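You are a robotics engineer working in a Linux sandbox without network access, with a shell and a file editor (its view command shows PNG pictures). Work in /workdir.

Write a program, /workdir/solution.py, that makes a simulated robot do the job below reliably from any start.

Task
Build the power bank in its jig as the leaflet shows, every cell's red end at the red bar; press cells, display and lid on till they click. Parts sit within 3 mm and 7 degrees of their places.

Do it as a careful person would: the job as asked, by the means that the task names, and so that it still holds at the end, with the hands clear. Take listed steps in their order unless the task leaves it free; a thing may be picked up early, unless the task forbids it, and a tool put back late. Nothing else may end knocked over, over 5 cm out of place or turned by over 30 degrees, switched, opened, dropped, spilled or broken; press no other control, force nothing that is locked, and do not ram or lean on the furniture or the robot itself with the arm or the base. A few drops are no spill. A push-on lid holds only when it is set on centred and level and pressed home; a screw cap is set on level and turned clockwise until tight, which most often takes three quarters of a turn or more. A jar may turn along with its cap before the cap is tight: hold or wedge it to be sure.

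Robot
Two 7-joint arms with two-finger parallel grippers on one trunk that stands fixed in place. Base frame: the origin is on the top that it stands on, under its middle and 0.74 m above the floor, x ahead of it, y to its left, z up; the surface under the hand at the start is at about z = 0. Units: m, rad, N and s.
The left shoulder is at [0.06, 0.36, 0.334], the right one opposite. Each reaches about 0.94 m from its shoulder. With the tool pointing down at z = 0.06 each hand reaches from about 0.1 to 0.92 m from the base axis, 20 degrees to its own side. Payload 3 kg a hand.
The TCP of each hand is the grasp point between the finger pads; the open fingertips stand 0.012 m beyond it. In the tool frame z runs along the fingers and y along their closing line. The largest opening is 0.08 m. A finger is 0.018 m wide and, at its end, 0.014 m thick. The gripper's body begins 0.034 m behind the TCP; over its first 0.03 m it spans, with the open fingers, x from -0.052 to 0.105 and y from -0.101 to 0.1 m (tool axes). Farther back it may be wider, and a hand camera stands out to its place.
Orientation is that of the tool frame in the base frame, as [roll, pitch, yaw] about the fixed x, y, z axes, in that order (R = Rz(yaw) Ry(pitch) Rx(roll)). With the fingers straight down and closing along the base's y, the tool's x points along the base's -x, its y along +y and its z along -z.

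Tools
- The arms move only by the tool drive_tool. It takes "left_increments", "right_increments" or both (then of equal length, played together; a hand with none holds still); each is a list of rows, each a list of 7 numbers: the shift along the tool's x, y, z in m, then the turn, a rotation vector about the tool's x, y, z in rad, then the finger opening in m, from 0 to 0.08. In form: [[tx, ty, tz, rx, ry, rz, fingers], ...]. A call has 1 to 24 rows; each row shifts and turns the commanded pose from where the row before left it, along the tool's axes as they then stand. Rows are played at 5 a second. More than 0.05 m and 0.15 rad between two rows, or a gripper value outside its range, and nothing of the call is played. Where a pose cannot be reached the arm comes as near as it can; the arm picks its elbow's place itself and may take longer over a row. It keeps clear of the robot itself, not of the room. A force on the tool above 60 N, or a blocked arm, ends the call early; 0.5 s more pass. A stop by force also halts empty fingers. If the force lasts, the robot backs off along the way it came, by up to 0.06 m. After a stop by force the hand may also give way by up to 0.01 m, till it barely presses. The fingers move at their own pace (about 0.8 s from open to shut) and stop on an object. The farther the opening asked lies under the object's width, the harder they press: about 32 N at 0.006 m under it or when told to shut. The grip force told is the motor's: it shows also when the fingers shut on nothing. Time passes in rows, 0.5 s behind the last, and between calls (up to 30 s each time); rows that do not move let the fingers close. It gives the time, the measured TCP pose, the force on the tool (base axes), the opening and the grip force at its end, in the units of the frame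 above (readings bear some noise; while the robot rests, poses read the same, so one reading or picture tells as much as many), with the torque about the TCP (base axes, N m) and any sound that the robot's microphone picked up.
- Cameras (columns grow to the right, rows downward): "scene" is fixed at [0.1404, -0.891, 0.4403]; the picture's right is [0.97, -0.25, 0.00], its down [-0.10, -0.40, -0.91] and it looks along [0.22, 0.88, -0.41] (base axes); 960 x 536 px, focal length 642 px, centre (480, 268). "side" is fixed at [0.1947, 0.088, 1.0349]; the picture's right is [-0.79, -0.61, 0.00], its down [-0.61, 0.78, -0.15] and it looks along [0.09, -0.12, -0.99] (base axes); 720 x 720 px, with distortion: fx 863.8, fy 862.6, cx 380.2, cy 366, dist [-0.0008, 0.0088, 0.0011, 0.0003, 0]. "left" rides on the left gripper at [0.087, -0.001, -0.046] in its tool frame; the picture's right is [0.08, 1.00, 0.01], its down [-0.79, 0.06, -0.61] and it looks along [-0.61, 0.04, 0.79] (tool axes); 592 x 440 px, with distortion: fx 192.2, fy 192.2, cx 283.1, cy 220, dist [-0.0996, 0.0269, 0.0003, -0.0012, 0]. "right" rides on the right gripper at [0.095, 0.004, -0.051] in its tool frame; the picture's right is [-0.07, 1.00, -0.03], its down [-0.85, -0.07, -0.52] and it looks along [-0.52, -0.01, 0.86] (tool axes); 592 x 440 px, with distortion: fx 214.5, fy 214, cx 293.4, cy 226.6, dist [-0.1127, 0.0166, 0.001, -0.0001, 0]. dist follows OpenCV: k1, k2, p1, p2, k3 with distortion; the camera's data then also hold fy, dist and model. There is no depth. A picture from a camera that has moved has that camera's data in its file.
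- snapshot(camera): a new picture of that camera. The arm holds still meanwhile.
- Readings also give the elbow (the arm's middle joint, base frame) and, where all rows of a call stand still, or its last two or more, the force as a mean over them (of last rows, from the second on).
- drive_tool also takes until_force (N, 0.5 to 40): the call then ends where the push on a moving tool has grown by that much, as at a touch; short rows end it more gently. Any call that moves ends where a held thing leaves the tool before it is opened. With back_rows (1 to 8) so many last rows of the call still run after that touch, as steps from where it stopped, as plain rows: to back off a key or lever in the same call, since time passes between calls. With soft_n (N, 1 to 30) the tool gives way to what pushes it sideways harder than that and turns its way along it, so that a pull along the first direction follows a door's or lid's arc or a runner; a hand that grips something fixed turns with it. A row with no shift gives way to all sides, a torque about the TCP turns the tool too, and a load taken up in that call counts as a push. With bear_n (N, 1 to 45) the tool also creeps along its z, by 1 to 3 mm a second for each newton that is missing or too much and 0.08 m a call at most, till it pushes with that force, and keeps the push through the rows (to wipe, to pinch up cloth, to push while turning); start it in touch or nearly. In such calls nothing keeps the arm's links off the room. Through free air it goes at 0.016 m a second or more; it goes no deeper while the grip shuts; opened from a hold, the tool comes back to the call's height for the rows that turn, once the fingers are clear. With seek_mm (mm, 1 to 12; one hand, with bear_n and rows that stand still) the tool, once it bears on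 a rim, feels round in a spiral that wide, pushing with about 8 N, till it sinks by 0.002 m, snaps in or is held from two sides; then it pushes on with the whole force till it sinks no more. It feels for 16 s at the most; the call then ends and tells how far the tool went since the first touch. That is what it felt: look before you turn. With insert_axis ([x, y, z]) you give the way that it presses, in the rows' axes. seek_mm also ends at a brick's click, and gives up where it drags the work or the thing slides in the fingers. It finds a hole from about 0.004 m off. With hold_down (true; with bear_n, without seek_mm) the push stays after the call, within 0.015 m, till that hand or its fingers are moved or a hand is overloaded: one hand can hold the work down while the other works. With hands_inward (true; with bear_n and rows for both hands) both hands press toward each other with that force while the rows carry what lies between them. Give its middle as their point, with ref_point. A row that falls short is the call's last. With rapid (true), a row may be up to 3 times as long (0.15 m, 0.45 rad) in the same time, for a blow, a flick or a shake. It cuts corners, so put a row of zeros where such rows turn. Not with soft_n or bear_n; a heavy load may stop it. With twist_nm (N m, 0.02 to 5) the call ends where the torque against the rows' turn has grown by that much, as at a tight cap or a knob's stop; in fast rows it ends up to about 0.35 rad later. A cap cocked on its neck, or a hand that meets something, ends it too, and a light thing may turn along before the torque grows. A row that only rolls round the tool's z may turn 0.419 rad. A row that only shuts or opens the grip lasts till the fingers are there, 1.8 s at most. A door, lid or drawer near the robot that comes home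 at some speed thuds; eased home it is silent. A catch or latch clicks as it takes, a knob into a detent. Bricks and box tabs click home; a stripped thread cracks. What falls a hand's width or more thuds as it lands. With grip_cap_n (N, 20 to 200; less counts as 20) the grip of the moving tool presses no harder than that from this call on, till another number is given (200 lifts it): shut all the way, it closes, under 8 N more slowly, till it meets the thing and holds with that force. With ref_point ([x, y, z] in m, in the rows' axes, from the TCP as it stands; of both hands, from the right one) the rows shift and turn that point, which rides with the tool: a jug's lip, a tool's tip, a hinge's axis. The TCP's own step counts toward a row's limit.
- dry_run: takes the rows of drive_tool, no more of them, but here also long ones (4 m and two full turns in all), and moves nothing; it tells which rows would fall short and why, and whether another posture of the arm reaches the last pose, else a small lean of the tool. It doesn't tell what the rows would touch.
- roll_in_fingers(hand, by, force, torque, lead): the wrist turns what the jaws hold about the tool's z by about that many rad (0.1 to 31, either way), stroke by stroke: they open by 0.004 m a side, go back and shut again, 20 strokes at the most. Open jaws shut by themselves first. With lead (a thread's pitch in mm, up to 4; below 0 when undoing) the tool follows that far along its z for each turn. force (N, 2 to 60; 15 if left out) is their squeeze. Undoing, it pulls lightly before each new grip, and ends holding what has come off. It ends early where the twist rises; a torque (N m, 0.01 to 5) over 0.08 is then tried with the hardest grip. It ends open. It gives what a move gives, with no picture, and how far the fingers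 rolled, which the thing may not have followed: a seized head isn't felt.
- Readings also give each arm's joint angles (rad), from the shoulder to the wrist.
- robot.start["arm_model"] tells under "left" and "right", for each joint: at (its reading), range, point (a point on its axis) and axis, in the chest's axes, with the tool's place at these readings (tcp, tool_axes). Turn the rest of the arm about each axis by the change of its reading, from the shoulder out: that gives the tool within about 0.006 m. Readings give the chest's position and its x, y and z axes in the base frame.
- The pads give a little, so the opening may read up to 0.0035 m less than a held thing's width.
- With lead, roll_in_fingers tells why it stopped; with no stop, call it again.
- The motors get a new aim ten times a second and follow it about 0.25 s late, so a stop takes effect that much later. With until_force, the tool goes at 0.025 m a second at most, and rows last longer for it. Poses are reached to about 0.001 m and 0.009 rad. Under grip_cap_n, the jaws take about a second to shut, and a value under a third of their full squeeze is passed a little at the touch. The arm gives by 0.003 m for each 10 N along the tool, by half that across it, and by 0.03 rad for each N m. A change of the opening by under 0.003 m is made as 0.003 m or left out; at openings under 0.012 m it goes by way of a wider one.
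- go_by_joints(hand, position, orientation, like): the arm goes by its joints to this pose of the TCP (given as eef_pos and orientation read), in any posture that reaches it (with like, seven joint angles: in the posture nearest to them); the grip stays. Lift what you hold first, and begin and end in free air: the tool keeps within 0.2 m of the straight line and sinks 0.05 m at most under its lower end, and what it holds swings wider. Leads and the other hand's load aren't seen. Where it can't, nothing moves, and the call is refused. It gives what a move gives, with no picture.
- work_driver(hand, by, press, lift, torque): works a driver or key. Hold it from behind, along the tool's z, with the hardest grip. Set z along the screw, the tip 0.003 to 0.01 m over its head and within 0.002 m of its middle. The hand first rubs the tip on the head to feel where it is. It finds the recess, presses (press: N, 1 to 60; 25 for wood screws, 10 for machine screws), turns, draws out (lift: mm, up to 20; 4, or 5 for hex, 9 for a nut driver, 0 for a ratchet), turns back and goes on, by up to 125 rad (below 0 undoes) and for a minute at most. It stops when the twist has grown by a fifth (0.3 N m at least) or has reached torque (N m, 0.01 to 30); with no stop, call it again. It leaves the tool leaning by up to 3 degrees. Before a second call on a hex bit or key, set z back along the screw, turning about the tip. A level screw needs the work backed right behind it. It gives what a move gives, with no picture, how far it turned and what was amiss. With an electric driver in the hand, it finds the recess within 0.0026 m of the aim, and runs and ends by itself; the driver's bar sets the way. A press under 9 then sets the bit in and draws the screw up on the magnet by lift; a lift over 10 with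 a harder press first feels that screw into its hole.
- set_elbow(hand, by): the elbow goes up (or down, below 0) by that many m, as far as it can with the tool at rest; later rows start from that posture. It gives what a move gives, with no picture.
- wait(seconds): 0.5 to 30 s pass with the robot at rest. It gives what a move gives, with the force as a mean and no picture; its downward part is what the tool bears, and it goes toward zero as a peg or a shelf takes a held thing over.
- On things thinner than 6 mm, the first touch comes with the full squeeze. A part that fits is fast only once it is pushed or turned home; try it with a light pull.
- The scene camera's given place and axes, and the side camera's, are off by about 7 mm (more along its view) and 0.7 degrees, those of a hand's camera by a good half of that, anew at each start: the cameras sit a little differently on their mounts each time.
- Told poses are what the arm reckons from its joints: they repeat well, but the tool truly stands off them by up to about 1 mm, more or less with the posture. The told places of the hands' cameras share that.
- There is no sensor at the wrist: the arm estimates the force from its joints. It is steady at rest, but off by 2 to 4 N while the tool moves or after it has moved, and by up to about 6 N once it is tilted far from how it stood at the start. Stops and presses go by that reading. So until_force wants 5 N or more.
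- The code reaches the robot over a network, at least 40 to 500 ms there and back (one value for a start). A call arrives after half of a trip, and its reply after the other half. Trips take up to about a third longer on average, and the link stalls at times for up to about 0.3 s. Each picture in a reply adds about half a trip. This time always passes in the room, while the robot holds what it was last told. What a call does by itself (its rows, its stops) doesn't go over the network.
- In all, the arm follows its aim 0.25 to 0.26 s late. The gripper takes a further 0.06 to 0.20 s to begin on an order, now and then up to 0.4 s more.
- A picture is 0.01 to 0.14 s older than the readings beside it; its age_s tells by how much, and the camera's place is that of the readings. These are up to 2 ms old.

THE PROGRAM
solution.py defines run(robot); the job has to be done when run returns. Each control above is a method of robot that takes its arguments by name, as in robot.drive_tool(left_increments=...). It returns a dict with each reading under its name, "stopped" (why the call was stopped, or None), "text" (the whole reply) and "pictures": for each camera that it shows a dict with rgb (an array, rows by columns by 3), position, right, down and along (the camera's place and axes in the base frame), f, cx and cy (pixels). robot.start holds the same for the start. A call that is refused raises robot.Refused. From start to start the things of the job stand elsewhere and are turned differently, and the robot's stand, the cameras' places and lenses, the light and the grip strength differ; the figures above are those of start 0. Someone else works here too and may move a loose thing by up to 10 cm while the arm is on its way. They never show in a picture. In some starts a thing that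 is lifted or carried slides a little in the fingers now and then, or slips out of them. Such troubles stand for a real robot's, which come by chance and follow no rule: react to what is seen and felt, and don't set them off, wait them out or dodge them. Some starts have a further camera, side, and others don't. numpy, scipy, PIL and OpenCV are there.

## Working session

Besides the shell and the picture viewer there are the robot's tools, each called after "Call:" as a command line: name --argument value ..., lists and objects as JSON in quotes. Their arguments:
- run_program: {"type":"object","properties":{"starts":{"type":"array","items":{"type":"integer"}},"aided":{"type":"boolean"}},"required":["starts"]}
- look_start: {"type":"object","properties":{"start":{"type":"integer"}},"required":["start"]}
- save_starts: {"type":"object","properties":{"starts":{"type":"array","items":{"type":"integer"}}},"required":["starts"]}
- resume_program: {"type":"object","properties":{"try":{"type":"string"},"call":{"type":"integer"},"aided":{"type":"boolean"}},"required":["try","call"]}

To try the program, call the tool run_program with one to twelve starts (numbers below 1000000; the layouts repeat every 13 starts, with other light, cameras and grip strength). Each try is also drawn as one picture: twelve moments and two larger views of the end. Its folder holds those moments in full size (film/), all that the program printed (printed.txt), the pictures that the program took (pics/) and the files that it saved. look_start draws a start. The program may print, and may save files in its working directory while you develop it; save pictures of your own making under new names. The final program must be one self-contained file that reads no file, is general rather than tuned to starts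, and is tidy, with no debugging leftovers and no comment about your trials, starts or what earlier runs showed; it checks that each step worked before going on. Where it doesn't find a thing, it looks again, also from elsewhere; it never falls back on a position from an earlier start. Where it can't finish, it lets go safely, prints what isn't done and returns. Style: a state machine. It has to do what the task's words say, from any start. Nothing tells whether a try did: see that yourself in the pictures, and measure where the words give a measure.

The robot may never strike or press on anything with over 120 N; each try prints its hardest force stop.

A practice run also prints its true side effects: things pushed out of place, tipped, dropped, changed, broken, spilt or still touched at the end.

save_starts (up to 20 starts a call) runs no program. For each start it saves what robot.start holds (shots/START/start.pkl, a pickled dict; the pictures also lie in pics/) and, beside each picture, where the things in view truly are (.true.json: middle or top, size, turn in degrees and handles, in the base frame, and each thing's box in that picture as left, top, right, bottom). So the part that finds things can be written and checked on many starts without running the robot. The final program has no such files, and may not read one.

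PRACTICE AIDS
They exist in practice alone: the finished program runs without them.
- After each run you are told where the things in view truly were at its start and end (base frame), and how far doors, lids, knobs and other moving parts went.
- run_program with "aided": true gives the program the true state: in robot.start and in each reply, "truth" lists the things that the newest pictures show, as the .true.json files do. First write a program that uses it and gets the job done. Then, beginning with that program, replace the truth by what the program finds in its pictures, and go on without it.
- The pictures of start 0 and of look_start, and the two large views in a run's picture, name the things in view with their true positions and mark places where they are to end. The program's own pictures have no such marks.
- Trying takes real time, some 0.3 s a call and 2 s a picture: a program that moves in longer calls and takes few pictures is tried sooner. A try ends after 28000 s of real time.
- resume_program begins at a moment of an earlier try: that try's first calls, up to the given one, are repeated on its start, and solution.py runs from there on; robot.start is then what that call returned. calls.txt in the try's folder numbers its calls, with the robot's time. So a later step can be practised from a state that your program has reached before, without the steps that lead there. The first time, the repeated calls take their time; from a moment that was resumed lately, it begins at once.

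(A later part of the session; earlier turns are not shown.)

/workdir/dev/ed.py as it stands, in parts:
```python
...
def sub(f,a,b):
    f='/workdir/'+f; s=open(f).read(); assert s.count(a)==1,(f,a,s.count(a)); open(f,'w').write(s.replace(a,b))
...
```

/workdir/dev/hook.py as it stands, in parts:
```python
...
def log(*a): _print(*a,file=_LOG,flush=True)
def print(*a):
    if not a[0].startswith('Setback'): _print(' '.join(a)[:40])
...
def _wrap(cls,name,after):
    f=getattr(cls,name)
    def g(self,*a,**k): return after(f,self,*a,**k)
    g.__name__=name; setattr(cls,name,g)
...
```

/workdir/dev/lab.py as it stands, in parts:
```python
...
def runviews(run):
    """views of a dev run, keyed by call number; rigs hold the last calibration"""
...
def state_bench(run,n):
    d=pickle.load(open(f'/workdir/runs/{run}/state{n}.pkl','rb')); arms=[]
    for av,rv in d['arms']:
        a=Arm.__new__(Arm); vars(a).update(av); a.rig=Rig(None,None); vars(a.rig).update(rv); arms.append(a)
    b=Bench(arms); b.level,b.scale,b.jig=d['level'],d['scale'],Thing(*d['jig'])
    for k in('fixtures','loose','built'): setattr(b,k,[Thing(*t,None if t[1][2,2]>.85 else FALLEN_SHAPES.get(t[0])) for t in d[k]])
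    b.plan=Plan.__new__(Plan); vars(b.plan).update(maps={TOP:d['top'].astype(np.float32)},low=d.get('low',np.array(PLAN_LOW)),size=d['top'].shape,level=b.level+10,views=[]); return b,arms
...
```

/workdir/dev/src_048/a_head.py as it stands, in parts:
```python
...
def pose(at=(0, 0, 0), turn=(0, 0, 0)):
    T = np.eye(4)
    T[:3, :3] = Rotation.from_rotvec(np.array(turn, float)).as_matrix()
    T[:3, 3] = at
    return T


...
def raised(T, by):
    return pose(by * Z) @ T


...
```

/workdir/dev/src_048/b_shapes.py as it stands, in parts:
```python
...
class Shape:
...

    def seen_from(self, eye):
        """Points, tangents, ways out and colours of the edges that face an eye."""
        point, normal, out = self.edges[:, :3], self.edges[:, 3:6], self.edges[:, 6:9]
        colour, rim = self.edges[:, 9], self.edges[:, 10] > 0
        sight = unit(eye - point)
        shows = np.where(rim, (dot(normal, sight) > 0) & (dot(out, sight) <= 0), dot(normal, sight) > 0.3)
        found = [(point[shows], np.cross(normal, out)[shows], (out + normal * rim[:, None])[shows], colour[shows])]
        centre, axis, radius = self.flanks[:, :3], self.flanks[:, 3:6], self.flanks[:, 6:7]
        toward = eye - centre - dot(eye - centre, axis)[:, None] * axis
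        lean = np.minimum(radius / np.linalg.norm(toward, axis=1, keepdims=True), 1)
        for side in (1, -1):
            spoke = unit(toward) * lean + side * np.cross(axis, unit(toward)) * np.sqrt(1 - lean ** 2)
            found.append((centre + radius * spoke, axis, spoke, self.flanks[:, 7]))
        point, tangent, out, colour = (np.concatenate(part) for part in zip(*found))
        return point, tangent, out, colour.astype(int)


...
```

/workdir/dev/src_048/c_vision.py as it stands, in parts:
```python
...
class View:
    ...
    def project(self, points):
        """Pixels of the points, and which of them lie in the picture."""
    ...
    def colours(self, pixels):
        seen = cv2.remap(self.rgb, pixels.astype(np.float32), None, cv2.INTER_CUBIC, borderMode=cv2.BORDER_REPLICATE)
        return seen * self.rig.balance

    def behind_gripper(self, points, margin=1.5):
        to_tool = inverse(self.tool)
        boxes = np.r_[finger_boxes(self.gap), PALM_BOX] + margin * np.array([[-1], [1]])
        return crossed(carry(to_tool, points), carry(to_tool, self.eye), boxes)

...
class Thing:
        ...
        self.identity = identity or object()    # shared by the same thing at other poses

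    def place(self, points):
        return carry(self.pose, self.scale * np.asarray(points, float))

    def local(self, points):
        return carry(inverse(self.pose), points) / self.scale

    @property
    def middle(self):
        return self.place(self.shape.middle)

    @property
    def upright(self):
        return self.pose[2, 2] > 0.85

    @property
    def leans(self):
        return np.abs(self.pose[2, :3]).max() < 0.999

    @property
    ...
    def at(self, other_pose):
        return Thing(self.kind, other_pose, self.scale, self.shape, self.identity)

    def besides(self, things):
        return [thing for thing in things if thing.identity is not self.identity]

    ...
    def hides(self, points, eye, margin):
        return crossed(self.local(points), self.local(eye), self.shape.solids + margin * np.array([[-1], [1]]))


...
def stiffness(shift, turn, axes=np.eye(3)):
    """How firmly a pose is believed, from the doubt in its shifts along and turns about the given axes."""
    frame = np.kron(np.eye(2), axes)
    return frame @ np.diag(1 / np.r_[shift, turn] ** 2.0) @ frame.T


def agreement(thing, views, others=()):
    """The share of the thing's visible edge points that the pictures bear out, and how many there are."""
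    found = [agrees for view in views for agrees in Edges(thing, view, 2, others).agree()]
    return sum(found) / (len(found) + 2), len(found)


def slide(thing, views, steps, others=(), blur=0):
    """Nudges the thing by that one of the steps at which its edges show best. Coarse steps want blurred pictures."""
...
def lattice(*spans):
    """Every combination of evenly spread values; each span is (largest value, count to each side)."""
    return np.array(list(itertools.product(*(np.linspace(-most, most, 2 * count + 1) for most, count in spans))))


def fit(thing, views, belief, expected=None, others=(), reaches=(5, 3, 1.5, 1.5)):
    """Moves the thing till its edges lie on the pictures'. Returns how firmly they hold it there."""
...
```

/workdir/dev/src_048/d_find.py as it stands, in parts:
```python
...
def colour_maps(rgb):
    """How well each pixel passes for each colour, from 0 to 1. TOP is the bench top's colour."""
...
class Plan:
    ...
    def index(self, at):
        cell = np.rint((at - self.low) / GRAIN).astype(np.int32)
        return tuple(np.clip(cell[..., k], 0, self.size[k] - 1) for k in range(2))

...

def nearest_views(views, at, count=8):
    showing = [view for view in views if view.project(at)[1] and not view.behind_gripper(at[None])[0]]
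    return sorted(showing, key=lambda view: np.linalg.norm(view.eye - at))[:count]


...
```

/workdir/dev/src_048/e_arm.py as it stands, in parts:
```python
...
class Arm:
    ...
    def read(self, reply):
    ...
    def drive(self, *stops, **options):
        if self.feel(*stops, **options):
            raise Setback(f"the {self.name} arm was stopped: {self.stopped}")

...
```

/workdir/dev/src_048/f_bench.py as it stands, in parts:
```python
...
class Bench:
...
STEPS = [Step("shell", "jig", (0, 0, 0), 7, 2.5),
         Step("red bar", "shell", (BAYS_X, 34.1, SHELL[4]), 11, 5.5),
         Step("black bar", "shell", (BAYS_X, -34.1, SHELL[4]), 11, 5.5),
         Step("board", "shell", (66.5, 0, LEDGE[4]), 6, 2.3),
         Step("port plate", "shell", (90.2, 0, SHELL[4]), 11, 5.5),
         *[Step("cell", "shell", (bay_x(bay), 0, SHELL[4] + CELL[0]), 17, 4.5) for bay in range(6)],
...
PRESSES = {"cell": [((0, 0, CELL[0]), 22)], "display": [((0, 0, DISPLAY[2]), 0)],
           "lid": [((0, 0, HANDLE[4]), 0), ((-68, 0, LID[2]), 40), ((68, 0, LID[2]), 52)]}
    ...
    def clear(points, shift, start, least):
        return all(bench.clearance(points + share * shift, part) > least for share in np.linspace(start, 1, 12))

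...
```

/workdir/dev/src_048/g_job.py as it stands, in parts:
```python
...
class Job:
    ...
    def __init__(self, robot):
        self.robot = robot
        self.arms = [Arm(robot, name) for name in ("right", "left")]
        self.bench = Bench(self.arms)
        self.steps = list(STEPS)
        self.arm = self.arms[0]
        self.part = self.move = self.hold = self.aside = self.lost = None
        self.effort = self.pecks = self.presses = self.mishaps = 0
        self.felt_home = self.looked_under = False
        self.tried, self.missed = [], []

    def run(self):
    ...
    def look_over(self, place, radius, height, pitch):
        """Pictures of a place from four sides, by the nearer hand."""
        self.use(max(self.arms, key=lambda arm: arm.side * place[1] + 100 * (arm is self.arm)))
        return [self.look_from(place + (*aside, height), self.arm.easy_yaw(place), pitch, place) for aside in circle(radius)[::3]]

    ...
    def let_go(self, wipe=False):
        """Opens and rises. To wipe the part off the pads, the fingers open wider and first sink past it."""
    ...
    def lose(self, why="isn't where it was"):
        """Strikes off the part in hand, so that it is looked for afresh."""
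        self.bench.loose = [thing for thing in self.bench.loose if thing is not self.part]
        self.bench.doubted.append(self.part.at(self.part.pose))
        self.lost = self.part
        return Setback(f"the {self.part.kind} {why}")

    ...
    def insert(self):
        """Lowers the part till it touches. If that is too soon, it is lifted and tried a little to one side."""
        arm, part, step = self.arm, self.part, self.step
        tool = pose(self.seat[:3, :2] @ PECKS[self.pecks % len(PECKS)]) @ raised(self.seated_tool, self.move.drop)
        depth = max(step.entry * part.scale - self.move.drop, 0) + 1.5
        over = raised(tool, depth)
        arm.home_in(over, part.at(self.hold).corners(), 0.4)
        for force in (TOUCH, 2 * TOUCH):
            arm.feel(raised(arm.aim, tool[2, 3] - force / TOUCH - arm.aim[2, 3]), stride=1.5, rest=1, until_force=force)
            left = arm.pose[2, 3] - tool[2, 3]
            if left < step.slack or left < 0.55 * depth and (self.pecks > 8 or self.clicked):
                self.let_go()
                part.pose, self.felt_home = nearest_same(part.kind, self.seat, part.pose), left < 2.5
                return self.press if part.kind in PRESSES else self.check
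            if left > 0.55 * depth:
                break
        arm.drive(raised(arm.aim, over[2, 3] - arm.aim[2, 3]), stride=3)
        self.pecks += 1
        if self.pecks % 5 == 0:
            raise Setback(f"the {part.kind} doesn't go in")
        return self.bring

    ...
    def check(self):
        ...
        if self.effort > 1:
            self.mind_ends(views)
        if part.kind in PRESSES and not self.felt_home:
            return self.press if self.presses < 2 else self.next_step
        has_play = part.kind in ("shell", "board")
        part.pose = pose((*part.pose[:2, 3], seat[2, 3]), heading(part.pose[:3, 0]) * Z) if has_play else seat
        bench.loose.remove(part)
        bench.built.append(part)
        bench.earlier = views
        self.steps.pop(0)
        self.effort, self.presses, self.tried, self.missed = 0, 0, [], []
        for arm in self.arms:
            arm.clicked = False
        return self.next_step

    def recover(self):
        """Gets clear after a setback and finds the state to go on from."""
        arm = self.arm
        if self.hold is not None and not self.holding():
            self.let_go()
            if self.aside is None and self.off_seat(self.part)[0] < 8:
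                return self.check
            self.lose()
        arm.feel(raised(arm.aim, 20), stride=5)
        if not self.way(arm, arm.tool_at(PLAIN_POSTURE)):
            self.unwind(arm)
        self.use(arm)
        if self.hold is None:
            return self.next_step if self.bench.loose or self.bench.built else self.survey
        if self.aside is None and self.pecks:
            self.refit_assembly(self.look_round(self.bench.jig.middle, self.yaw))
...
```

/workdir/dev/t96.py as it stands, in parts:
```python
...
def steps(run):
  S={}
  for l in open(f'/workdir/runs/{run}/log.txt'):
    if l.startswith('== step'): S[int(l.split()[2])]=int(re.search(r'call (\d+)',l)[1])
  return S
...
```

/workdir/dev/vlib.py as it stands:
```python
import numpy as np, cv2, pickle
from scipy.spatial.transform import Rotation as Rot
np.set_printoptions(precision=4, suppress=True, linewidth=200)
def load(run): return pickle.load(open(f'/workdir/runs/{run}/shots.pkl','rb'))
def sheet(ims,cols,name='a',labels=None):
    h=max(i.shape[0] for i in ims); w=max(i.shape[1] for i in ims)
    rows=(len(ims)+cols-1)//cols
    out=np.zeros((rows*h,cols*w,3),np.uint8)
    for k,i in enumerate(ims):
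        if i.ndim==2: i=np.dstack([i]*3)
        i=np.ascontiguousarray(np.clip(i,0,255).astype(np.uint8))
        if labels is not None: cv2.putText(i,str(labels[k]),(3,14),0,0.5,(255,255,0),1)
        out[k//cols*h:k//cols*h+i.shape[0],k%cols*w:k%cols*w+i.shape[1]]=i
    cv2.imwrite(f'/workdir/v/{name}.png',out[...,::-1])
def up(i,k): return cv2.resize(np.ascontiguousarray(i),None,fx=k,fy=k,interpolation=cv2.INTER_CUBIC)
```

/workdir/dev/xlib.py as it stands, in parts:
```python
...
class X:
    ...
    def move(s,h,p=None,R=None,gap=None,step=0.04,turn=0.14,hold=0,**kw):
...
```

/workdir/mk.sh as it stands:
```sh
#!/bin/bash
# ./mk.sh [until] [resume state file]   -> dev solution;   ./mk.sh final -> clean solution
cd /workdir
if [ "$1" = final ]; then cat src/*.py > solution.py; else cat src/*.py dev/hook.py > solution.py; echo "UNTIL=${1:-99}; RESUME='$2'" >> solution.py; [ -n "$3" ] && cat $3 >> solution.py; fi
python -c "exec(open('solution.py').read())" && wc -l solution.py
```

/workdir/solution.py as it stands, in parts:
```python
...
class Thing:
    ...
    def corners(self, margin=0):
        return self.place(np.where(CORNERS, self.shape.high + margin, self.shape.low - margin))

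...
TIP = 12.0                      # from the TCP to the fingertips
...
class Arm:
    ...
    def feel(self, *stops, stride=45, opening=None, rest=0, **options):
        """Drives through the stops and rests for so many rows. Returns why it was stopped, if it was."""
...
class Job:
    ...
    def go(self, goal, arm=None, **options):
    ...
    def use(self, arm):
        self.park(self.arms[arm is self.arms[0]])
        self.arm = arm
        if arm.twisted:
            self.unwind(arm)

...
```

```bash
cd /workdir/dev; cat > t111.py <<'E'
exec(open('lab.py').read())
import collections
def best(t,W,others):
    seen=t.at(t.pose)
    slide(seen,W,lattice((2,4),(2,4),(0.7,1),(0,0),(0,0),(0.008,1)),others)
    fit(seen,W,stiffness((0.5,0.5,0.3),(0.01,0.01,0.01)),others=others,reaches=(2,1.5))
    return max(agreement(seen,W,others),agreement(t,W,others))
P=collections.defaultdict(list); Ab=collections.defaultdict(list); t0=0;k0=0
for run in sorted(glob.glob('/workdir/runs/03[67]_*/views.pkl')):
    run=run.split('/')[-2]; V,rigs=runviews(run); ns=list(V.S)
    states=sorted((int(f.split('state')[-1][:-4]) for f in glob.glob(f'/workdir/runs/{run}/state*.pkl')))
    prev=0
    for n in states:
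        b,_=state_bench(run,n)
        if len(b.built)==prev: continue
        prev=len(b.built); W=[V[m] for m in [m for m in ns if m<=n][-2:]]
        if prev==16: continue
        for i,t in enumerate(b.built[1:-1]): a=time.process_time(); P[t.kind].append((*best(t,W,b.parts),prev-1,run[-3:],n)); t0+=time.process_time()-a; k0+=1
        for st in STEPS[prev:]:
            base=next((t for t in b.built if t.kind==st.base),None)
            if base: t=Thing(st.kind,base.pose@pose(b.scale*np.array(st.at)),b.scale); Ab[st.kind].append((*best(t,W,b.parts),prev-1,run[-3:],n))
        V.clear()
pickle.dump((dict(P),dict(Ab)),open('t110.pkl','wb')); print(t0/k0)
for k in P:
    a=np.array([x[:3] for x in P[k]]); print(k,'present',' '.join(f'{int(s)}:{a[a[:,2]==s,0].min():.2f}/{np.median(a[a[:,2]==s,1]):.0f}' for s in np.unique(a[:,2])))
    if Ab[k]: a=np.array([x[:3] for x in Ab[k]]); print('    absent (median/max):',' '.join(f'{int(s)}:{np.median(a[a[:,2]==s,0]):.2f}/{a[a[:,2]==s,0].max():.2f}' for s in np.unique(a[:,2])))
E
time python t111.py
```

```text
0.02503441056288163
red bar present 2:0.83/94 3:0.78/81 4:0.62/104 5:0.92/91 6:0.92/95 7:0.84/103 8:0.84/92 9:0.87/96 10:0.82/96 11:0.88/97 12:0.58/95 13:0.77/85 14:0.77/86
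    absent (median/max): 0:0.28/0.53
black bar present 3:0.75/82 4:0.66/108 5:0.84/93 6:0.80/95 7:0.78/96 8:0.72/90 9:0.68/89 10:0.72/87 11:0.70/88 12:0.68/81 13:0.66/98 14:0.43/88
    absent (median/max): 0:0.81/0.82 1:0.17/0.54
board present 4:0.67/268 5:0.56/102 6:0.58/159 7:0.66/205 8:0.69/220 9:0.71/246 10:0.70/256 11:0.70/212 12:0.74/249 13:0.71/214 14:0.61/186
    absent (median/max): 0:0.08/0.09 1:0.08/0.13 2:0.12/0.14
port plate present 5:0.00/21 6:0.79/29 7:0.67/38 8:0.00/50 9:0.00/59 10:0.61/76 11:0.00/41 12:0.57/76 13:0.48/76 14:0.44/76
    absent (median/max): 0:0.17/0.38 1:0.42/0.70 2:0.44/0.74 3:0.35/0.49
cell present 6:0.47/108 7:0.50/111 8:0.53/108 9:0.00/108 10:0.00/110 11:0.51/108 12:0.00/96 13:0.00/92 14:0.00/94
    absent (median/max): 0:0.26/0.42 1:0.32/0.46 2:0.29/0.56 3:0.33/0.58 4:0.28/0.56 5:0.27/0.51 6:0.27/0.50 7:0.30/0.52 8:0.25/0.48 9:0.25/0.52
strap present 12:0.59/210 13:0.57/161 14:0.57/174
    absent (median/max): 0:0.02/0.05 1:0.06/0.07 2:0.07/0.08 3:0.09/0.17 4:0.01/0.09 5:0.11/0.13 6:0.11/0.16 7:0.10/0.16 8:0.08/0.11 9:0.05/0.09 10:0.09/0.15
display present 13:0.84/112 14:0.91/112
    absent (median/max): 3:0.39/0.44 4:0.47/0.53 5:0.35/0.46 6:0.39/0.46 7:0.40/0.47 8:0.42/0.53 9:0.41/0.54 10:0.37/0.52 11:0.41/0.50
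reflector present 14:0.62/88
    absent (median/max): 3:0.13/0.22 4:0.51/0.52 5:0.26/0.31 6:0.20/0.30 7:0.21/0.36 8:0.22/0.28 9:0.24/0.31 10:0.21/0.40 11:0.20/0.28 12:0.23/0.46
real	0m47.981s
user	0m48.018s
sys	0m0.376s
```

```bash
cd /workdir/dev; sed -n '/^def colour_maps/,/^def [a-z_]*(/p;/^def area/,/^def [a-z_]*(/p' ../src/d_find.py; sed -e '/^def best/,/^    return max/d' -e 's/^import collections/import collections; exec(open("t112b.py").read())/' t111.py > t112.py; cat > t112b.py <<'E'
def best(thing,views,others):
    shape=thing.shape; low,high=shape.solids[np.prod(np.diff(shape.solids,axis=1),-1).argmax()]
    points=thing.place(np.c_[lattice((0.6*high[0],4),(0.6*high[1],4)),np.full(81,high[2]-0.5)])
    shifts=lattice((1,1),(1,1),(0,0))@thing.pose[:3,:3].T; votes=[]
    for view in views:
        shows=view.project(points)[1]&~view.behind_gripper(points,3)
        for other in thing.besides(others): shows&=~other.hides(points,view.eye,0.3)
        votes+=list(colour_maps(view.colours(view.project(points[:,None]+shifts)[0]))[int(shape.edges[0,9])][shows])
    return ((np.sum(votes,0)+8)/(len(votes)+8)).max(),len(votes)
E
time python t112.py
```

```text
def colour_maps(rgb):
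    """How well each pixel passes for each colour, from 0 to 1. TOP is the bench top's colour."""
    hue, strength, light = cv2.split(cv2.cvtColor(np.maximum(rgb, 0).astype(np.float32), cv2.COLOR_RGB2HSV))

    def hued(start, end, soft):
        return ramp(np.abs((hue - (start + end) / 2 + 180) % 360 - 180), (end - start) / 2 + soft, (end - start) / 2)

    return {WHITE: ramp(strength, 0.32, 0.2) * ramp(light, 65, 100),
            BLACK: ramp(light, 115, 30),
            RED: hued(-15, 26, 8) * ramp(strength, 0.4, 0.55) * ramp(light, 40, 60),
            BLUE: hued(198, 235, 10) * ramp(strength, 0.3, 0.45),
            YELLOW: hued(35, 58, 6) * ramp(strength, 0.45, 0.65),
            WOOD: hued(12, 50, 10) * ramp(strength, 0.15, 0.25) * ramp(strength, 0.6, 0.5),
            TOP: hued(115, 185, 10) * ramp(strength, 0.12, 0.22) * ramp(light, 30, 50)}


class Plan:
    """The bench from straight above, put together from pictures, as a map for each colour."""

    def __init__(self, views, level):
        self.views, self.level = views, level
        eyes = np.array([view.eye for view in views])
        reaches = 1.6 * (eyes[:, 2:] - level)
        self.low = np.maximum((eyes[:, :2] - reaches).min(0), PLAN_LOW)
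        self.size = np.int32((np.minimum((eyes[:, :2] + reaches).max(0), PLAN_HIGH) - self.low) / GRAIN)
        total, green, weight = (np.zeros((*self.size, *depth), np.float32) for depth in ((3,), (), ()))
        for view, reach in zip(views, reaches):
            low, high = self.index(view.eye[:2] - reach), self.index(view.eye[:2] + reach)
            for row in range(low[0], high[0], 64):
                strip = np.s_[row:min(row + 64, high[0] + 1), low[1]:high[1] + 1]
                places = self.places(np.dstack(np.mgrid[strip]))
                pixels, seen = view.project(places)
                steep = (seen & ~view.covered(places)) * unit(view.eye - places)[..., 2] ** 16
                colours = view.colours(pixels) * steep[..., None]
                total[strip] += colours
                green[strip] += colours @ view.rig.green
                weight[strip] += steep
        rgb = total / np.maximum(weight, 1e-30)[..., None]
        self.maps = colour_maps(rgb)
        self.maps[GREEN] = self.maps[TOP] * np.sqrt(ramp(green / (total[..., 1] + 1e-30), 0.03, 0.4))
        light = rgb.max(-1)
        around = cv2.morphologyEx(light, cv2.MORPH_CLOSE, np.ones((15, 15)))
        self.maps[BLACK] = ramp(light / (around + 1), 0.85, 0.6) * (weight > 0)

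    def index(self, at):
        cell = np.rint((at - self.low) / GRAIN).astype(np.int32)
        return tuple(np.clip(cell[..., k], 0, self.size[k] - 1) for k in range(2))

    def places(self, cells):
        return np.insert(self.low + GRAIN * cells, 2, self.level, axis=-1)

    def bare_spots(self, stride):
        return self.places(stride * np.argwhere(self.maps[TOP][::stride, ::stride] > 0.5))

    def matches(self, pattern, scale, yaws, least=0.35):
        """Places and turns, best first, where the maps look like a pattern."""
        colour, _, points = pattern[0]
        centre = points.mean(0)
        size = np.abs(points - centre).max(0)
        stride = 3 if size.max() > 80 else 2 if size.max() > 20 else 1
        near = cv2.blur(self.maps[colour], (2 * int(size.prod() ** 0.5 / GRAIN) + 1,) * 2)[::stride, ::stride] > 0.15
        cells, steps = stride * np.argwhere(near), np.array([self.size[1], 1])
        spots, starts, best, turn = self.places(cells), cells @ steps, np.zeros(len(cells)), np.zeros(len(cells))
        for yaw in yaws:
            axes, score = scale / GRAIN * pose(turn=yaw * Z)[:2, :2], np.zeros(len(cells))
            for colour, weight, points in pattern:
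                offsets = np.rint((points - centre) @ axes.T).astype(int) @ steps
                score += weight * self.maps[colour].take(offsets[:, None] + starts, mode="clip").mean(0)
            turn[score > best], best = yaw, np.maximum(score, best)
        while len(best) and best.max() > least:
            i = best.argmax()
            at = pose(spots[i], turn[i] * Z)
            yield carry(at, np.r_[-scale * centre, 0]), turn[i], best[i]
            best[(np.abs((spots - spots[i]) @ at[:3, :2]) < np.maximum(9, 0.6 * size)).all(1)] = -1

    def erase(self, corners, colours=range(TOP)):
        outline = cv2.convexHull(np.rint((corners[:, :2] - self.low) / GRAIN).astype(np.int32)[:, ::-1].copy())
        for colour in colours:
            cv2.fillConvexPoly(self.maps[colour], outline, 0)


def area(x, y, at=(0, 0)):
def area(x, y, at=(0, 0)):
    """Points that fill a rectangle of these half sizes."""
    spans = [np.linspace(-half, half, int(np.clip(half / 2 + 1.6, 1, 9))) for half in (x, y)]
    return np.array(list(itertools.product(*spans))) + at


def border(x, y, beyond=0):Traceback (most recent call last):
  File "/workdir/dev/t112.py", line 16, in <module>
    if base: t=Thing(st.kind,base.pose@pose(b.scale*np.array(st.at)),b.scale); Ab[st.kind].append((*best(t,W,b.parts),prev-1,run[-3:],n))
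                                                                                                    ~~~~^^^^^^^^^^^^^
  File "<string>", line 8, in best
KeyError: 4

real	0m0.780s
user	0m0.865s
sys	0m0.112s
```

```bash
cd /workdir/dev; sed -i 's/^    shape=thing.shape;/    if thing.kind in PRESSES: return 1,0\n    shape=thing.shape;/' t112b.py; time python t112.py | grep -v "^cell\|^display"
```

```text
0.001778513550671558
red bar present 2:0.89/162 3:0.97/126 4:0.91/145 5:0.98/162 6:0.96/162 7:0.97/157 8:0.98/152 9:0.98/151 10:1.00/148 11:0.98/152 12:1.00/152 13:0.98/132 14:0.95/132
    absent (median/max): 0:0.05/0.05
black bar present 3:0.75/126 4:0.50/162 5:0.50/162 6:0.54/162 7:0.59/157 8:0.57/152 9:0.58/151 10:0.66/151 11:0.69/152 12:0.72/143 13:0.53/129 14:0.61/145
    absent (median/max): 0:0.19/0.28 1:0.11/0.20
board present 4:0.59/162 5:0.76/70 6:0.77/124 7:0.76/151 8:0.75/161 9:0.69/162 10:0.70/162 11:0.79/160 12:0.46/106 13:0.42/89 14:0.44/75
    absent (median/max): 0:0.05/0.05 1:0.05/0.08 2:0.05/0.09
port plate present 5:0.99/0 6:0.95/18 7:0.95/63 8:0.96/83 9:0.87/144 10:0.87/162 11:0.84/81 12:0.83/162 13:0.80/162 14:0.82/162
    absent (median/max): 0:0.26/0.47 1:0.26/0.49 2:0.15/0.52 3:0.40/0.74
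    absent (median/max): 0:1.00/1.00 1:1.00/1.00 2:1.00/1.00 3:1.00/1.00 4:1.00/1.00 5:1.00/1.00 6:1.00/1.00 7:1.00/1.00 8:1.00/1.00 9:1.00/1.00
strap present 12:0.80/162 13:0.81/145 14:0.78/162
    absent (median/max): 0:0.05/0.05 1:0.05/0.05 2:0.06/0.08 3:0.05/0.06 4:0.05/0.10 5:0.05/0.05 6:0.05/0.05 7:0.05/0.05 8:0.05/0.05 9:0.05/0.05 10:0.05/0.05
    absent (median/max): 3:1.00/1.00 4:1.00/1.00 5:1.00/1.00 6:1.00/1.00 7:1.00/1.00 8:1.00/1.00 9:1.00/1.00 10:1.00/1.00 11:1.00/1.00
reflector present 14:1.00/162
    absent (median/max): 3:0.11/0.15 4:0.23/0.34 5:0.13/0.67 6:0.09/0.14 7:0.09/0.10 8:0.11/1.00 9:0.10/0.13 10:0.09/0.14 11:0.10/1.00 12:0.10/0.14
real	0m7.172s
user	0m7.051s
sys	0m0.507s
```

```bash
cd /workdir/dev; python - <<'E'
exec(open('ed.py').read())
sub(D,'''def nearest_views(views, at, count=8):''','''def gone(thing, views, others):
    """Whether the pictures show the place of the thing's top, and its colour isn't there."""
    x, y, top = thing.shape.high
    points = thing.place(lattice((0.55 * x, 4), (0.55 * y, 4), (0, 0)) + (top - 0.5) * Z)
    play, votes = lattice((1, 1), (1, 1), (0, 0)) @ thing.pose[:3, :3].T, [np.ones(9)] * 8
    for view in views:
        shows = view.project(points)[1] & ~view.behind_gripper(points, 3)
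        for other in thing.besides(others):
            shows &= ~other.hides(points, view.eye, 0.3)
        votes += list(colour_maps(view.colours(view.project(points[:, None] + play)[0]))[thing.shape.colour][shows])
    return np.mean(votes, 0).max() < 0.3


def nearest_views(views, at, count=8):''')
sub(B,'''    def seen_from(self, eye):''','''    @property
    def colour(self):
        return int(self.edges[0, 9])

    def seen_from(self, eye):''')
sub(G,'''        self.effort = self.pecks = self.presses = self.mishaps = 0
        self.felt_home = self.looked_under = False
        self.tried, self.missed = [], []
''','''        self.effort = self.pecks = self.presses = self.mishaps = self.repeats = 0
        self.felt_home = self.looked_under = False
        self.tried, self.missed, self.watched = [], [], []
''')
sub(G,'''        bench.earlier = views
        self.steps.pop(0)
        self.effort, self.presses, self.tried, self.missed = 0, 0, [], []
        for arm in self.arms:
            arm.clicked = False
        return self.next_step
''','''        bench.earlier = views
        if not (has_play or part.kind in PRESSES or gone(part, views, bench.parts)):
            self.watched.append((part, self.step))
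        self.steps.pop(0)
        self.effort, self.presses, self.tried, self.missed = 0, 0, [], []
        for arm in self.arms:
            arm.clicked = False
        return self.review

    def review(self):
        """Parts that don't click in may be knocked out by a later step. Their own step is then done again."""
        bench = self.bench
        for part, step in self.watched:
            if gone(part, bench.earlier, bench.parts) and gone(part, self.look_over(part.middle, 40, 125, 0.3), bench.parts):
                self.watched.remove((part, step))
                bench.built.remove(part)
                self.steps.insert(0, step)
                self.repeats += 1
                self.part, self.effort = part, 4 * self.repeats
                raise self.lose("has come out of its seat")
        return self.next_step
''')
sub(G,'''(self.pecks > 8 or self.clicked):
                self.let_go()
''','''(self.pecks > 8 or self.clicked):
                if part.kind == "cell" and self.move.grip.across @ Y:   # fingers that sink beside the bars lift them out
                    arm.drive(raised(arm.aim, arm.pose[2, 3] + 1.2 - arm.aim[2, 3]))
                self.let_go()
''')
E
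cd ..; ./mk.sh final; cd dev; cat > t113.py <<'E'
exec(open('lab.py').read())
import collections,inspect
src=open('/workdir/src/d_find.py').read(); i=src.index('def gone'); exec(src[i:src.index('def nearest_views')].replace('def gone','def val').replace('.max() < 0.3','.max(),len(votes)-8'))
P=collections.defaultdict(list)
for run in sorted(glob.glob('/workdir/runs/03[67]_*/views.pkl')):
    run=run.split('/')[-2]; V,rigs=runviews(run); ns=list(V.S); prev=0
    for n in sorted((int(f.split('state')[-1][:-4]) for f in glob.glob(f'/workdir/runs/{run}/state*.pkl'))):
        b,_=state_bench(run,n)
        if len(b.built)==prev: continue
        prev=len(b.built); W=[V[m] for m in [m for m in ns if m<=n][-2:]]
        for t in b.built:
            if t.kind not in ('shell','board',*PRESSES): P[t.kind].append((*val(t,W,b.parts),prev-1))
        V.clear()
for k in P:
    a=np.array(P[k]); print(k,' '.join(f'{int(s)}:{a[a[:,2]==s,0].min():.2f}/{a[a[:,2]==s,1].max():.0f}' for s in np.unique(a[:,2])))
E
python t113.py
```

```text
2509 solution.py
red bar 1:0.96/162 2:0.92/162 3:1.00/162 4:0.92/162 5:0.99/162 6:0.97/162 7:0.98/157 8:0.99/157 9:0.98/157 10:0.99/162 11:1.00/157 12:1.00/162 13:0.98/162 14:0.96/159 15:1.00/0
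black bar 2:0.55/162 3:0.78/162 4:0.52/162 5:0.50/162 6:0.55/162 7:0.60/158 8:0.61/157 9:0.61/157 10:0.66/162 11:0.72/157 12:0.73/160 13:0.55/161 14:0.61/161 15:1.00/0
port plate 4:0.76/162 5:1.00/36 6:0.97/45 7:0.95/162 8:0.96/162 9:0.87/162 10:0.87/162 11:0.84/162 12:0.83/162 13:0.80/162 14:0.83/162 15:1.00/0
strap 11:0.73/162 12:0.79/162 13:0.82/162 14:0.78/162 15:1.00/0
reflector 13:1.00/162 14:1.00/162 15:1.00/0
button 14:1.00/162 15:1.00/162
```

```bash
cd /workdir; for r in 045_start183 048_start196 045_start170 041_start170; do echo == $r; cut -c1-120 runs/$r/printed.txt | head -5; done; for f in runs/03[2-7]_start{131,144,157}/log.txt; do echo $f; awk '/== step 0/{c=1} /== step 1 /{c=0} c' $f | cut -c1-170 | head -22; done 2>/dev/null; ls runs/048_start196/pics/*.png | xargs -n1 basename | sed 's/.png//' | sort -n | sed -n 44,75p | tr '\n' ' '
```

```text
== 045_start183
Setback: the right arm was stopped: stopped in row 8 (right hand): the held thing left the tool; the commanded pose is n
Setback: the shell sits askew
Setback: the left arm was stopped: stopped in row 4 (left hand): the held thing left the tool; the commanded pose is now
Setback: the reflector has something beside it that the fingers met
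Setback: the reflector is the other way up
== 048_start196
Setback: the right arm was stopped: stopped in row 9 (right hand): the held thing left the tool; the commanded pose is n
Setback: the shell sits askew
Setback: the left arm was stopped: stopped in row 4 (left hand): the held thing left the tool; the commanded pose is now
Setback: the left arm doesn't get to its place
== 045_start170
Setback: the reflector has something beside it that the fingers met
== 041_start170
Setback: the reflector isn't where it was
Setback: the reflector isn't where it was
Setback: the reflector isn't where it was
Setback: the reflector is the other way up
Setback: the reflector isn't where it was
runs/032_start131/log.txt
== step 0 shell call 141 t 357 cpu 52 mb 279
    sight [145, 148] [ 0.6   0.11 -0.03 -0.    0.   -0.01] [0.99 0.89] foot 0.27
    sight [145, 148, 151] [-0.22 -0.01  0.11  0.    0.   -0.01] [0.92 0.95 0.99] foot 0.38
    home 2 [-0.03 -0.12 -0.61 -5.92  2.73  2.84]
  approach right grip 25 at -13 cost 0.6 drop 0.0 [ 412. -152.   13.] [ 0.   -0.    0.03] [0.   0.   0.06]
    [154] feel [ 0.05 -0.03  0.11] z 13.51 F [-0.6 -0.8 -0.2] gap 30.00
  grasp gap-width -0.99 hold [ -0.25 -13.56 -19.22   0.11   0.   -90.  ]
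  bring hold change [-0.3   0.03 -0.   -0.   -0.    0.16]
    home 2 [-0.12 -0.08 -0.09 -1.96  0.88  0.42]
    [163] feel [0.19 0.2  0.23] z 22.03 F [ 0.9 -1.4  0.9] gap 25.20
    verdict True [0.59 0.34] felt True share 0.95
runs/033_start144/log.txt
== step 0 shell call 128 t 206 cpu 42 mb 250
    [129] unwind from [-1.35 -0.18  2.13  2.88  0.55  0.26 -1.99]
    sight [145, 148] [ 0.57 -5.3   3.5  -0.01  1.5   0.7 ] [0.09 0.08] foot 1.57
  !! approach [148] the shell isn't where it was
  recover -> next_step
== step 0 shell call 150 t 222 cpu 43 mb 250
    stray shell [153] within 190: [ 441.44 -175.11    6.7 ] tilt 0 share 0.97 TRUE [ 441. -176.    6.] 0 9s
    stray shell [165] within 25: [ 441.33 -175.24    6.46] tilt 0 share 0.98 TRUE [ 441. -176.    6.] 0 9s
  search -> next_step
== step 0 shell call 174 t 264 cpu 61 mb 250
    sight [178, 182] [-0.07  0.08  0.32  0.   -0.    0.05] [0.99 0.99] foot 0.62
    sight [178, 182, 185] [ 0.05 -0.07 -0.22  0.    0.   -0.01] [0.99 0.98 0.87] foot 0.40
    home 1 [ 0.27  0.65 -0.4   7.01  0.69 -0.22]
  approach right grip 9 at 45 cost 9.3 drop 0.0 [ 443. -222.   12.] [-0.01  0.2   0.03] [-0.01  0.2   0.06]
    [187] feel [-0.4   0.18  0.4 ] z 12.61 F [0.1 0.1 0.9] gap 13.30
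  grasp gap-width -1.79 hold [  3.25  47.16 -17.63  11.5    0.   -90.  ]
  bring hold change [ 0.11 -0.12 -0.   -0.   -0.    0.25]
    home 4 [ 0.43 -0.11 -0.16  0.44  4.97  0.99]
    [198] feel [0.43 0.39 0.44] z 20.97 F [0.6 1.2 0.5] gap 7.60
    verdict True [0.5  0.33] felt True share 0.91
runs/035_start144/log.txt
runs/036_start144/log.txt
== step 0 shell call 128 t 130 cpu 38 mb 260
    [129] unwind from [-1.33 -0.19  2.12  2.88  0.58  0.26 -2.02]
    sight [145, 148] [ 0.26  0.16  0.12 -0.    0.    0.01] [0.95 0.99] foot 0.57
    sight [145, 148, 151] [-0.11 -0.05 -0.14  0.    0.   -0.  ] [0.95 0.99 0.99] foot 0.43
    sides approach shell [0.98 0.   0.58 0.  ]
    home 2 [-0.15 -0.34  0.41 -1.68  0.94  0.98]
  approach right grip 25 at -13 cost 0.6 drop 0.0 [ 412. -152.   14.] [ 0.   -0.    0.03] [0.   0.   0.06]
    [154] feel [ 0.45 -0.04 -0.29] z 13.36 F [-0.7  0.7  1.1] gap 29.50
  grasp gap-width -1.39 hold [ -0.5  -13.57 -18.64   0.04   0.   -90.  ]
  bring hold change [-0.07  0.01 -0.   -0.   -0.    0.11]
    home 4 [-0.32  0.59  0.19 -3.4   3.33 -0.13]
    [165] feel [0.48 0.89 0.19] z 21.63 F [-1.5  0.3  1.4] gap 24.80
    verdict True [0.83 0.61] felt True share 0.95
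runs/035_start157/log.txt
138_right 142_right 145_right 164_right 167_right 171_right 175_right 184_right 187_right 193_right 196_right 199_right 202_right 206_right 209_right 212_right 215_right 220_right 223_right 226_right 231_right 235_right 243_right 246_right 253_left 256_left 259_left 264_left 269_left 276_left 279_left 294_left 
```

```bash
cd /workdir/dev; python - <<'E'
import cv2,glob,numpy as np,json
from vlib import sheet
fs=[glob.glob(f'/workdir/runs/048_start196/pics/{p}_*.png')[0] for p in (164,171,175,184,187,226,231,235,243)]
for f in fs: j=json.load(open(f[:-3]+'json')); print(f[-13:],np.round(j['position'],4),np.round(j['along'],2))
sheet([cv2.resize(cv2.imread(f)[...,::-1].copy(),None,fx=.85,fy=.85) for f in fs],3,labels=[f[-13:-4] for f in fs])
E
sed -n 140,175p ../runs/048_start196/calls.txt | tr '\n' '|'
```

```text
164_right.png [ 0.4141 -0.2341  0.1389] [ 0.12  0.05 -0.99]
171_right.png [ 0.3261 -0.1577  0.0873] [ 0.49  0.07 -0.87]
175_right.png [ 0.3259 -0.1581  0.0638] [ 0.49  0.07 -0.87]
184_right.png [ 0.2934 -0.1025  0.1392] [ 0.12  0.06 -0.99]
187_right.png [ 0.3013 -0.2421  0.1396] [ 0.12  0.06 -0.99]
226_right.png [ 0.3823 -0.1504  0.0908] [-0.57 -0.07 -0.82]
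231_right.png [ 0.3809 -0.1495  0.0661] [-0.58 -0.08 -0.81]
235_right.png [ 0.3838 -0.1494  0.0932] [-0.49 -0.08 -0.87]
243_right.png [ 0.2935 -0.1016  0.1397] [-0.12  0.05 -0.99]
140 165.9 s go_by_joints|141 166.0 s dry_run|142 166.1 s dry_run|143 168.5 s drive_tool|144 168.7 s snapshot|145 168.8 s dry_run|146 170.8 s drive_tool|147 170.8 s snapshot|148 171.2 s dry_run|149 173.8 s drive_tool|150 173.9 s snapshot|151 175.5 s drive_tool|152 177.5 s drive_tool|153 178.7 s drive_tool|154 178.8 s snapshot|155 180.2 s drive_tool|156 180.3 s dry_run|157 182.4 s drive_tool|158 183.8 s drive_tool|159 185.1 s drive_tool|160 185.2 s dry_run|161 186.8 s drive_tool|162 186.9 s snapshot|163 187.0 s dry_run|164 189.0 s drive_tool|165 189.1 s snapshot|166 191.2 s drive_tool|167 191.3 s dry_run|168 191.4 s dry_run|169 195.0 s drive_tool|170 195.1 s snapshot|171 195.2 s dry_run|172 196.6 s drive_tool|173 196.6 s snapshot|174 196.8 s dry_run|175 198.1 s drive_tool|
```

View /workdir/v/a.png

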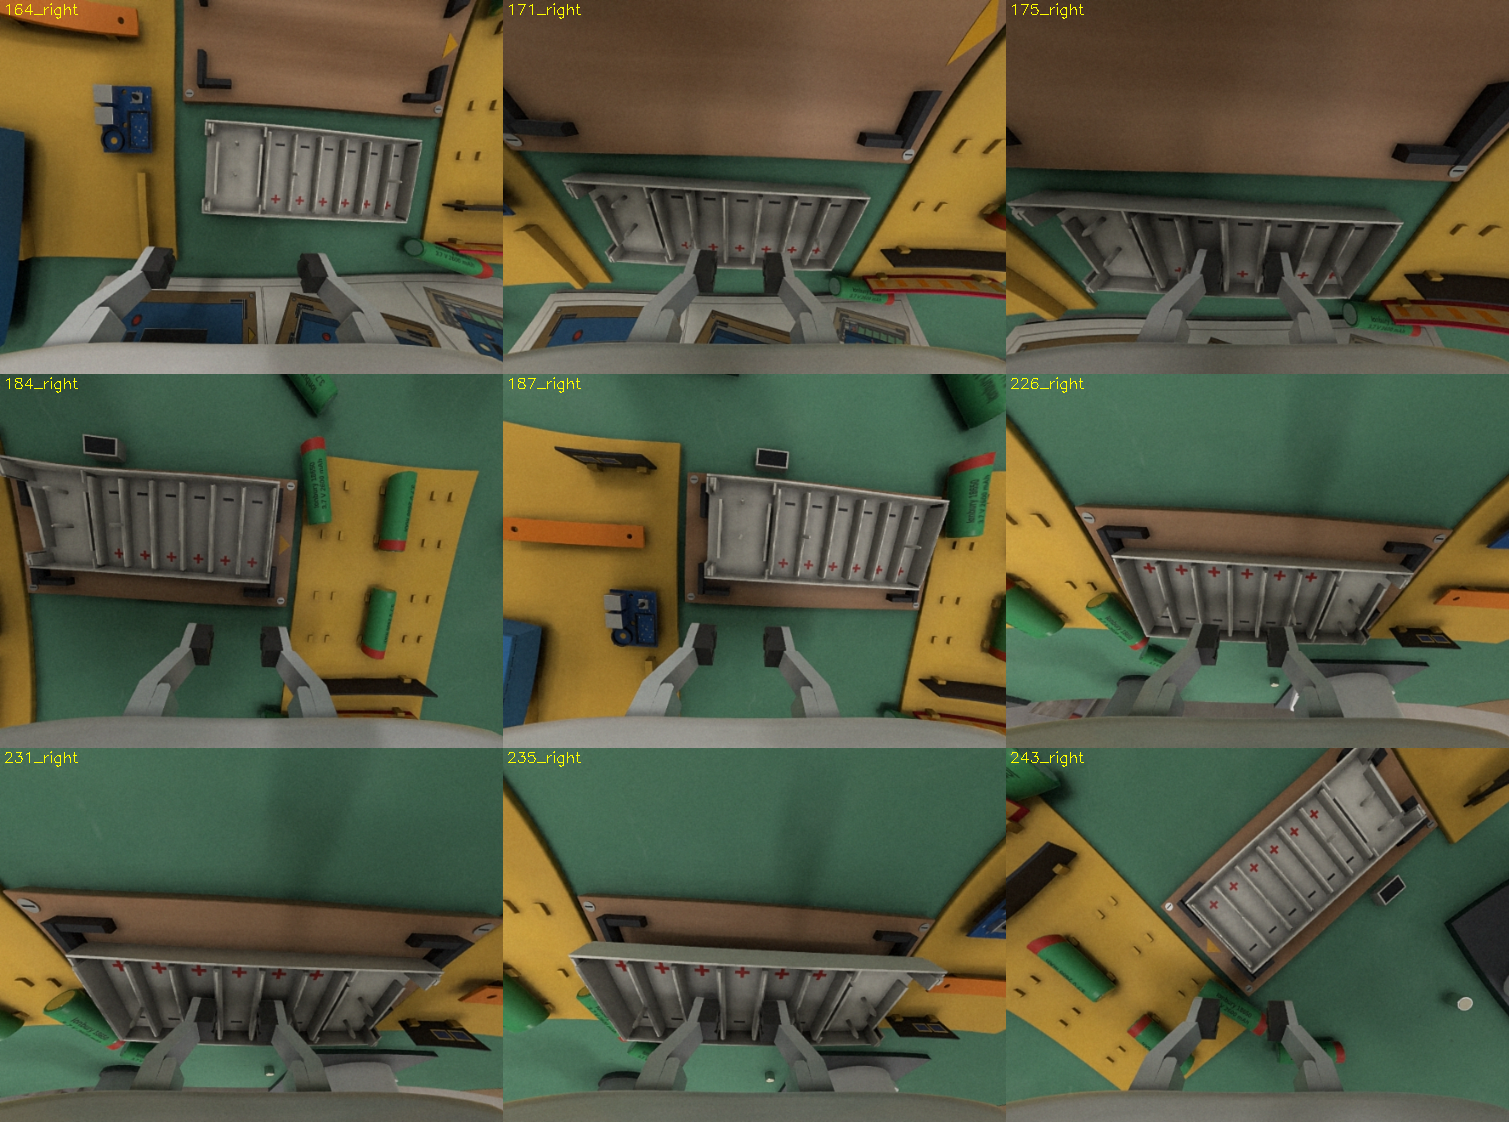

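```bash
cd /workdir; cat > dev/p9.py <<'E'
def _letgo(f,j,*a,**k):
    arm=j.arm; z=arm.pose[2,3]; cell=j.part.kind=='cell' and _STATE=='insert'
    if cell and j.move.grip.width>50 and _PLAN.get('bars',0)>0 and not j.repeats and len(j.bench.built)>=_PLAN['from']:
        _PLAN['bars']-=1; log('    SABOTAGE sink'); arm.feel(opening=j.width+9,rest=2); arm.feel(raised(arm.aim,-5),stride=1.5); arm.feel(opening=j.width+3.3,rest=2)
        j.part.pose,j.hold=arm.pose@j.hold,None; arm.feel(raised(arm.aim,6),raised(arm.aim,24),stride=6); arm.feel(opening=80,rest=2); return
    tool=arm.pose; f(j,*a,**k)
    if _STATE=='insert': _PUT[j.part.kind]=(arm,tool,j.width)
    if cell: log(f'    letgo grip {j.move.grip.width:.0f} tips over bar {z-TIP-j.bench.built[1].corners()[:,2].max():.2f} gap-open {arm.gap-arm.opening:.2f}')
_wrap(Job,'let_go',_letgo); _PUT={}; _PLAN={}
def _check(f,j):
    for after,kind in (('display','strap'),('button','reflector'),('strap','port plate')):
        if j.part.kind==after and _PLAN.pop(kind,0):
            arm,tool,w=_PUT[kind]; keep=j.arm; j.use(arm); j.go(raised(tool,15),opening=w+4); arm.feel(tool,stride=2,until_force=8); arm.feel(opening=0,rest=2); arm.feel(raised(tool,35),stride=5)
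            arm.feel(pose((-95,0,0))@arm.aim,stride=15); arm.feel(raised(arm.aim,-35),stride=5,until_force=8); arm.feel(opening=w+14,rest=2); arm.feel(raised(arm.aim,40)); j.use(keep); log('    SABOTAGE took',kind)
    return f(j)
_wrap(Job,'check',_check)
def SETUP(job):
    _PLAN.update({'bars':3,'from':5+int(_RNG.integers(3)),str(_RNG.choice(['strap','reflector','port plate'])):1}); log('PLAN',_PLAN)
E
./mk.sh 99 "" dev/p9.py; df -h /workdir | tail -1
```

```text
2665 solution.py
/dev/vda        252G  9.5G   72G  12% /
```

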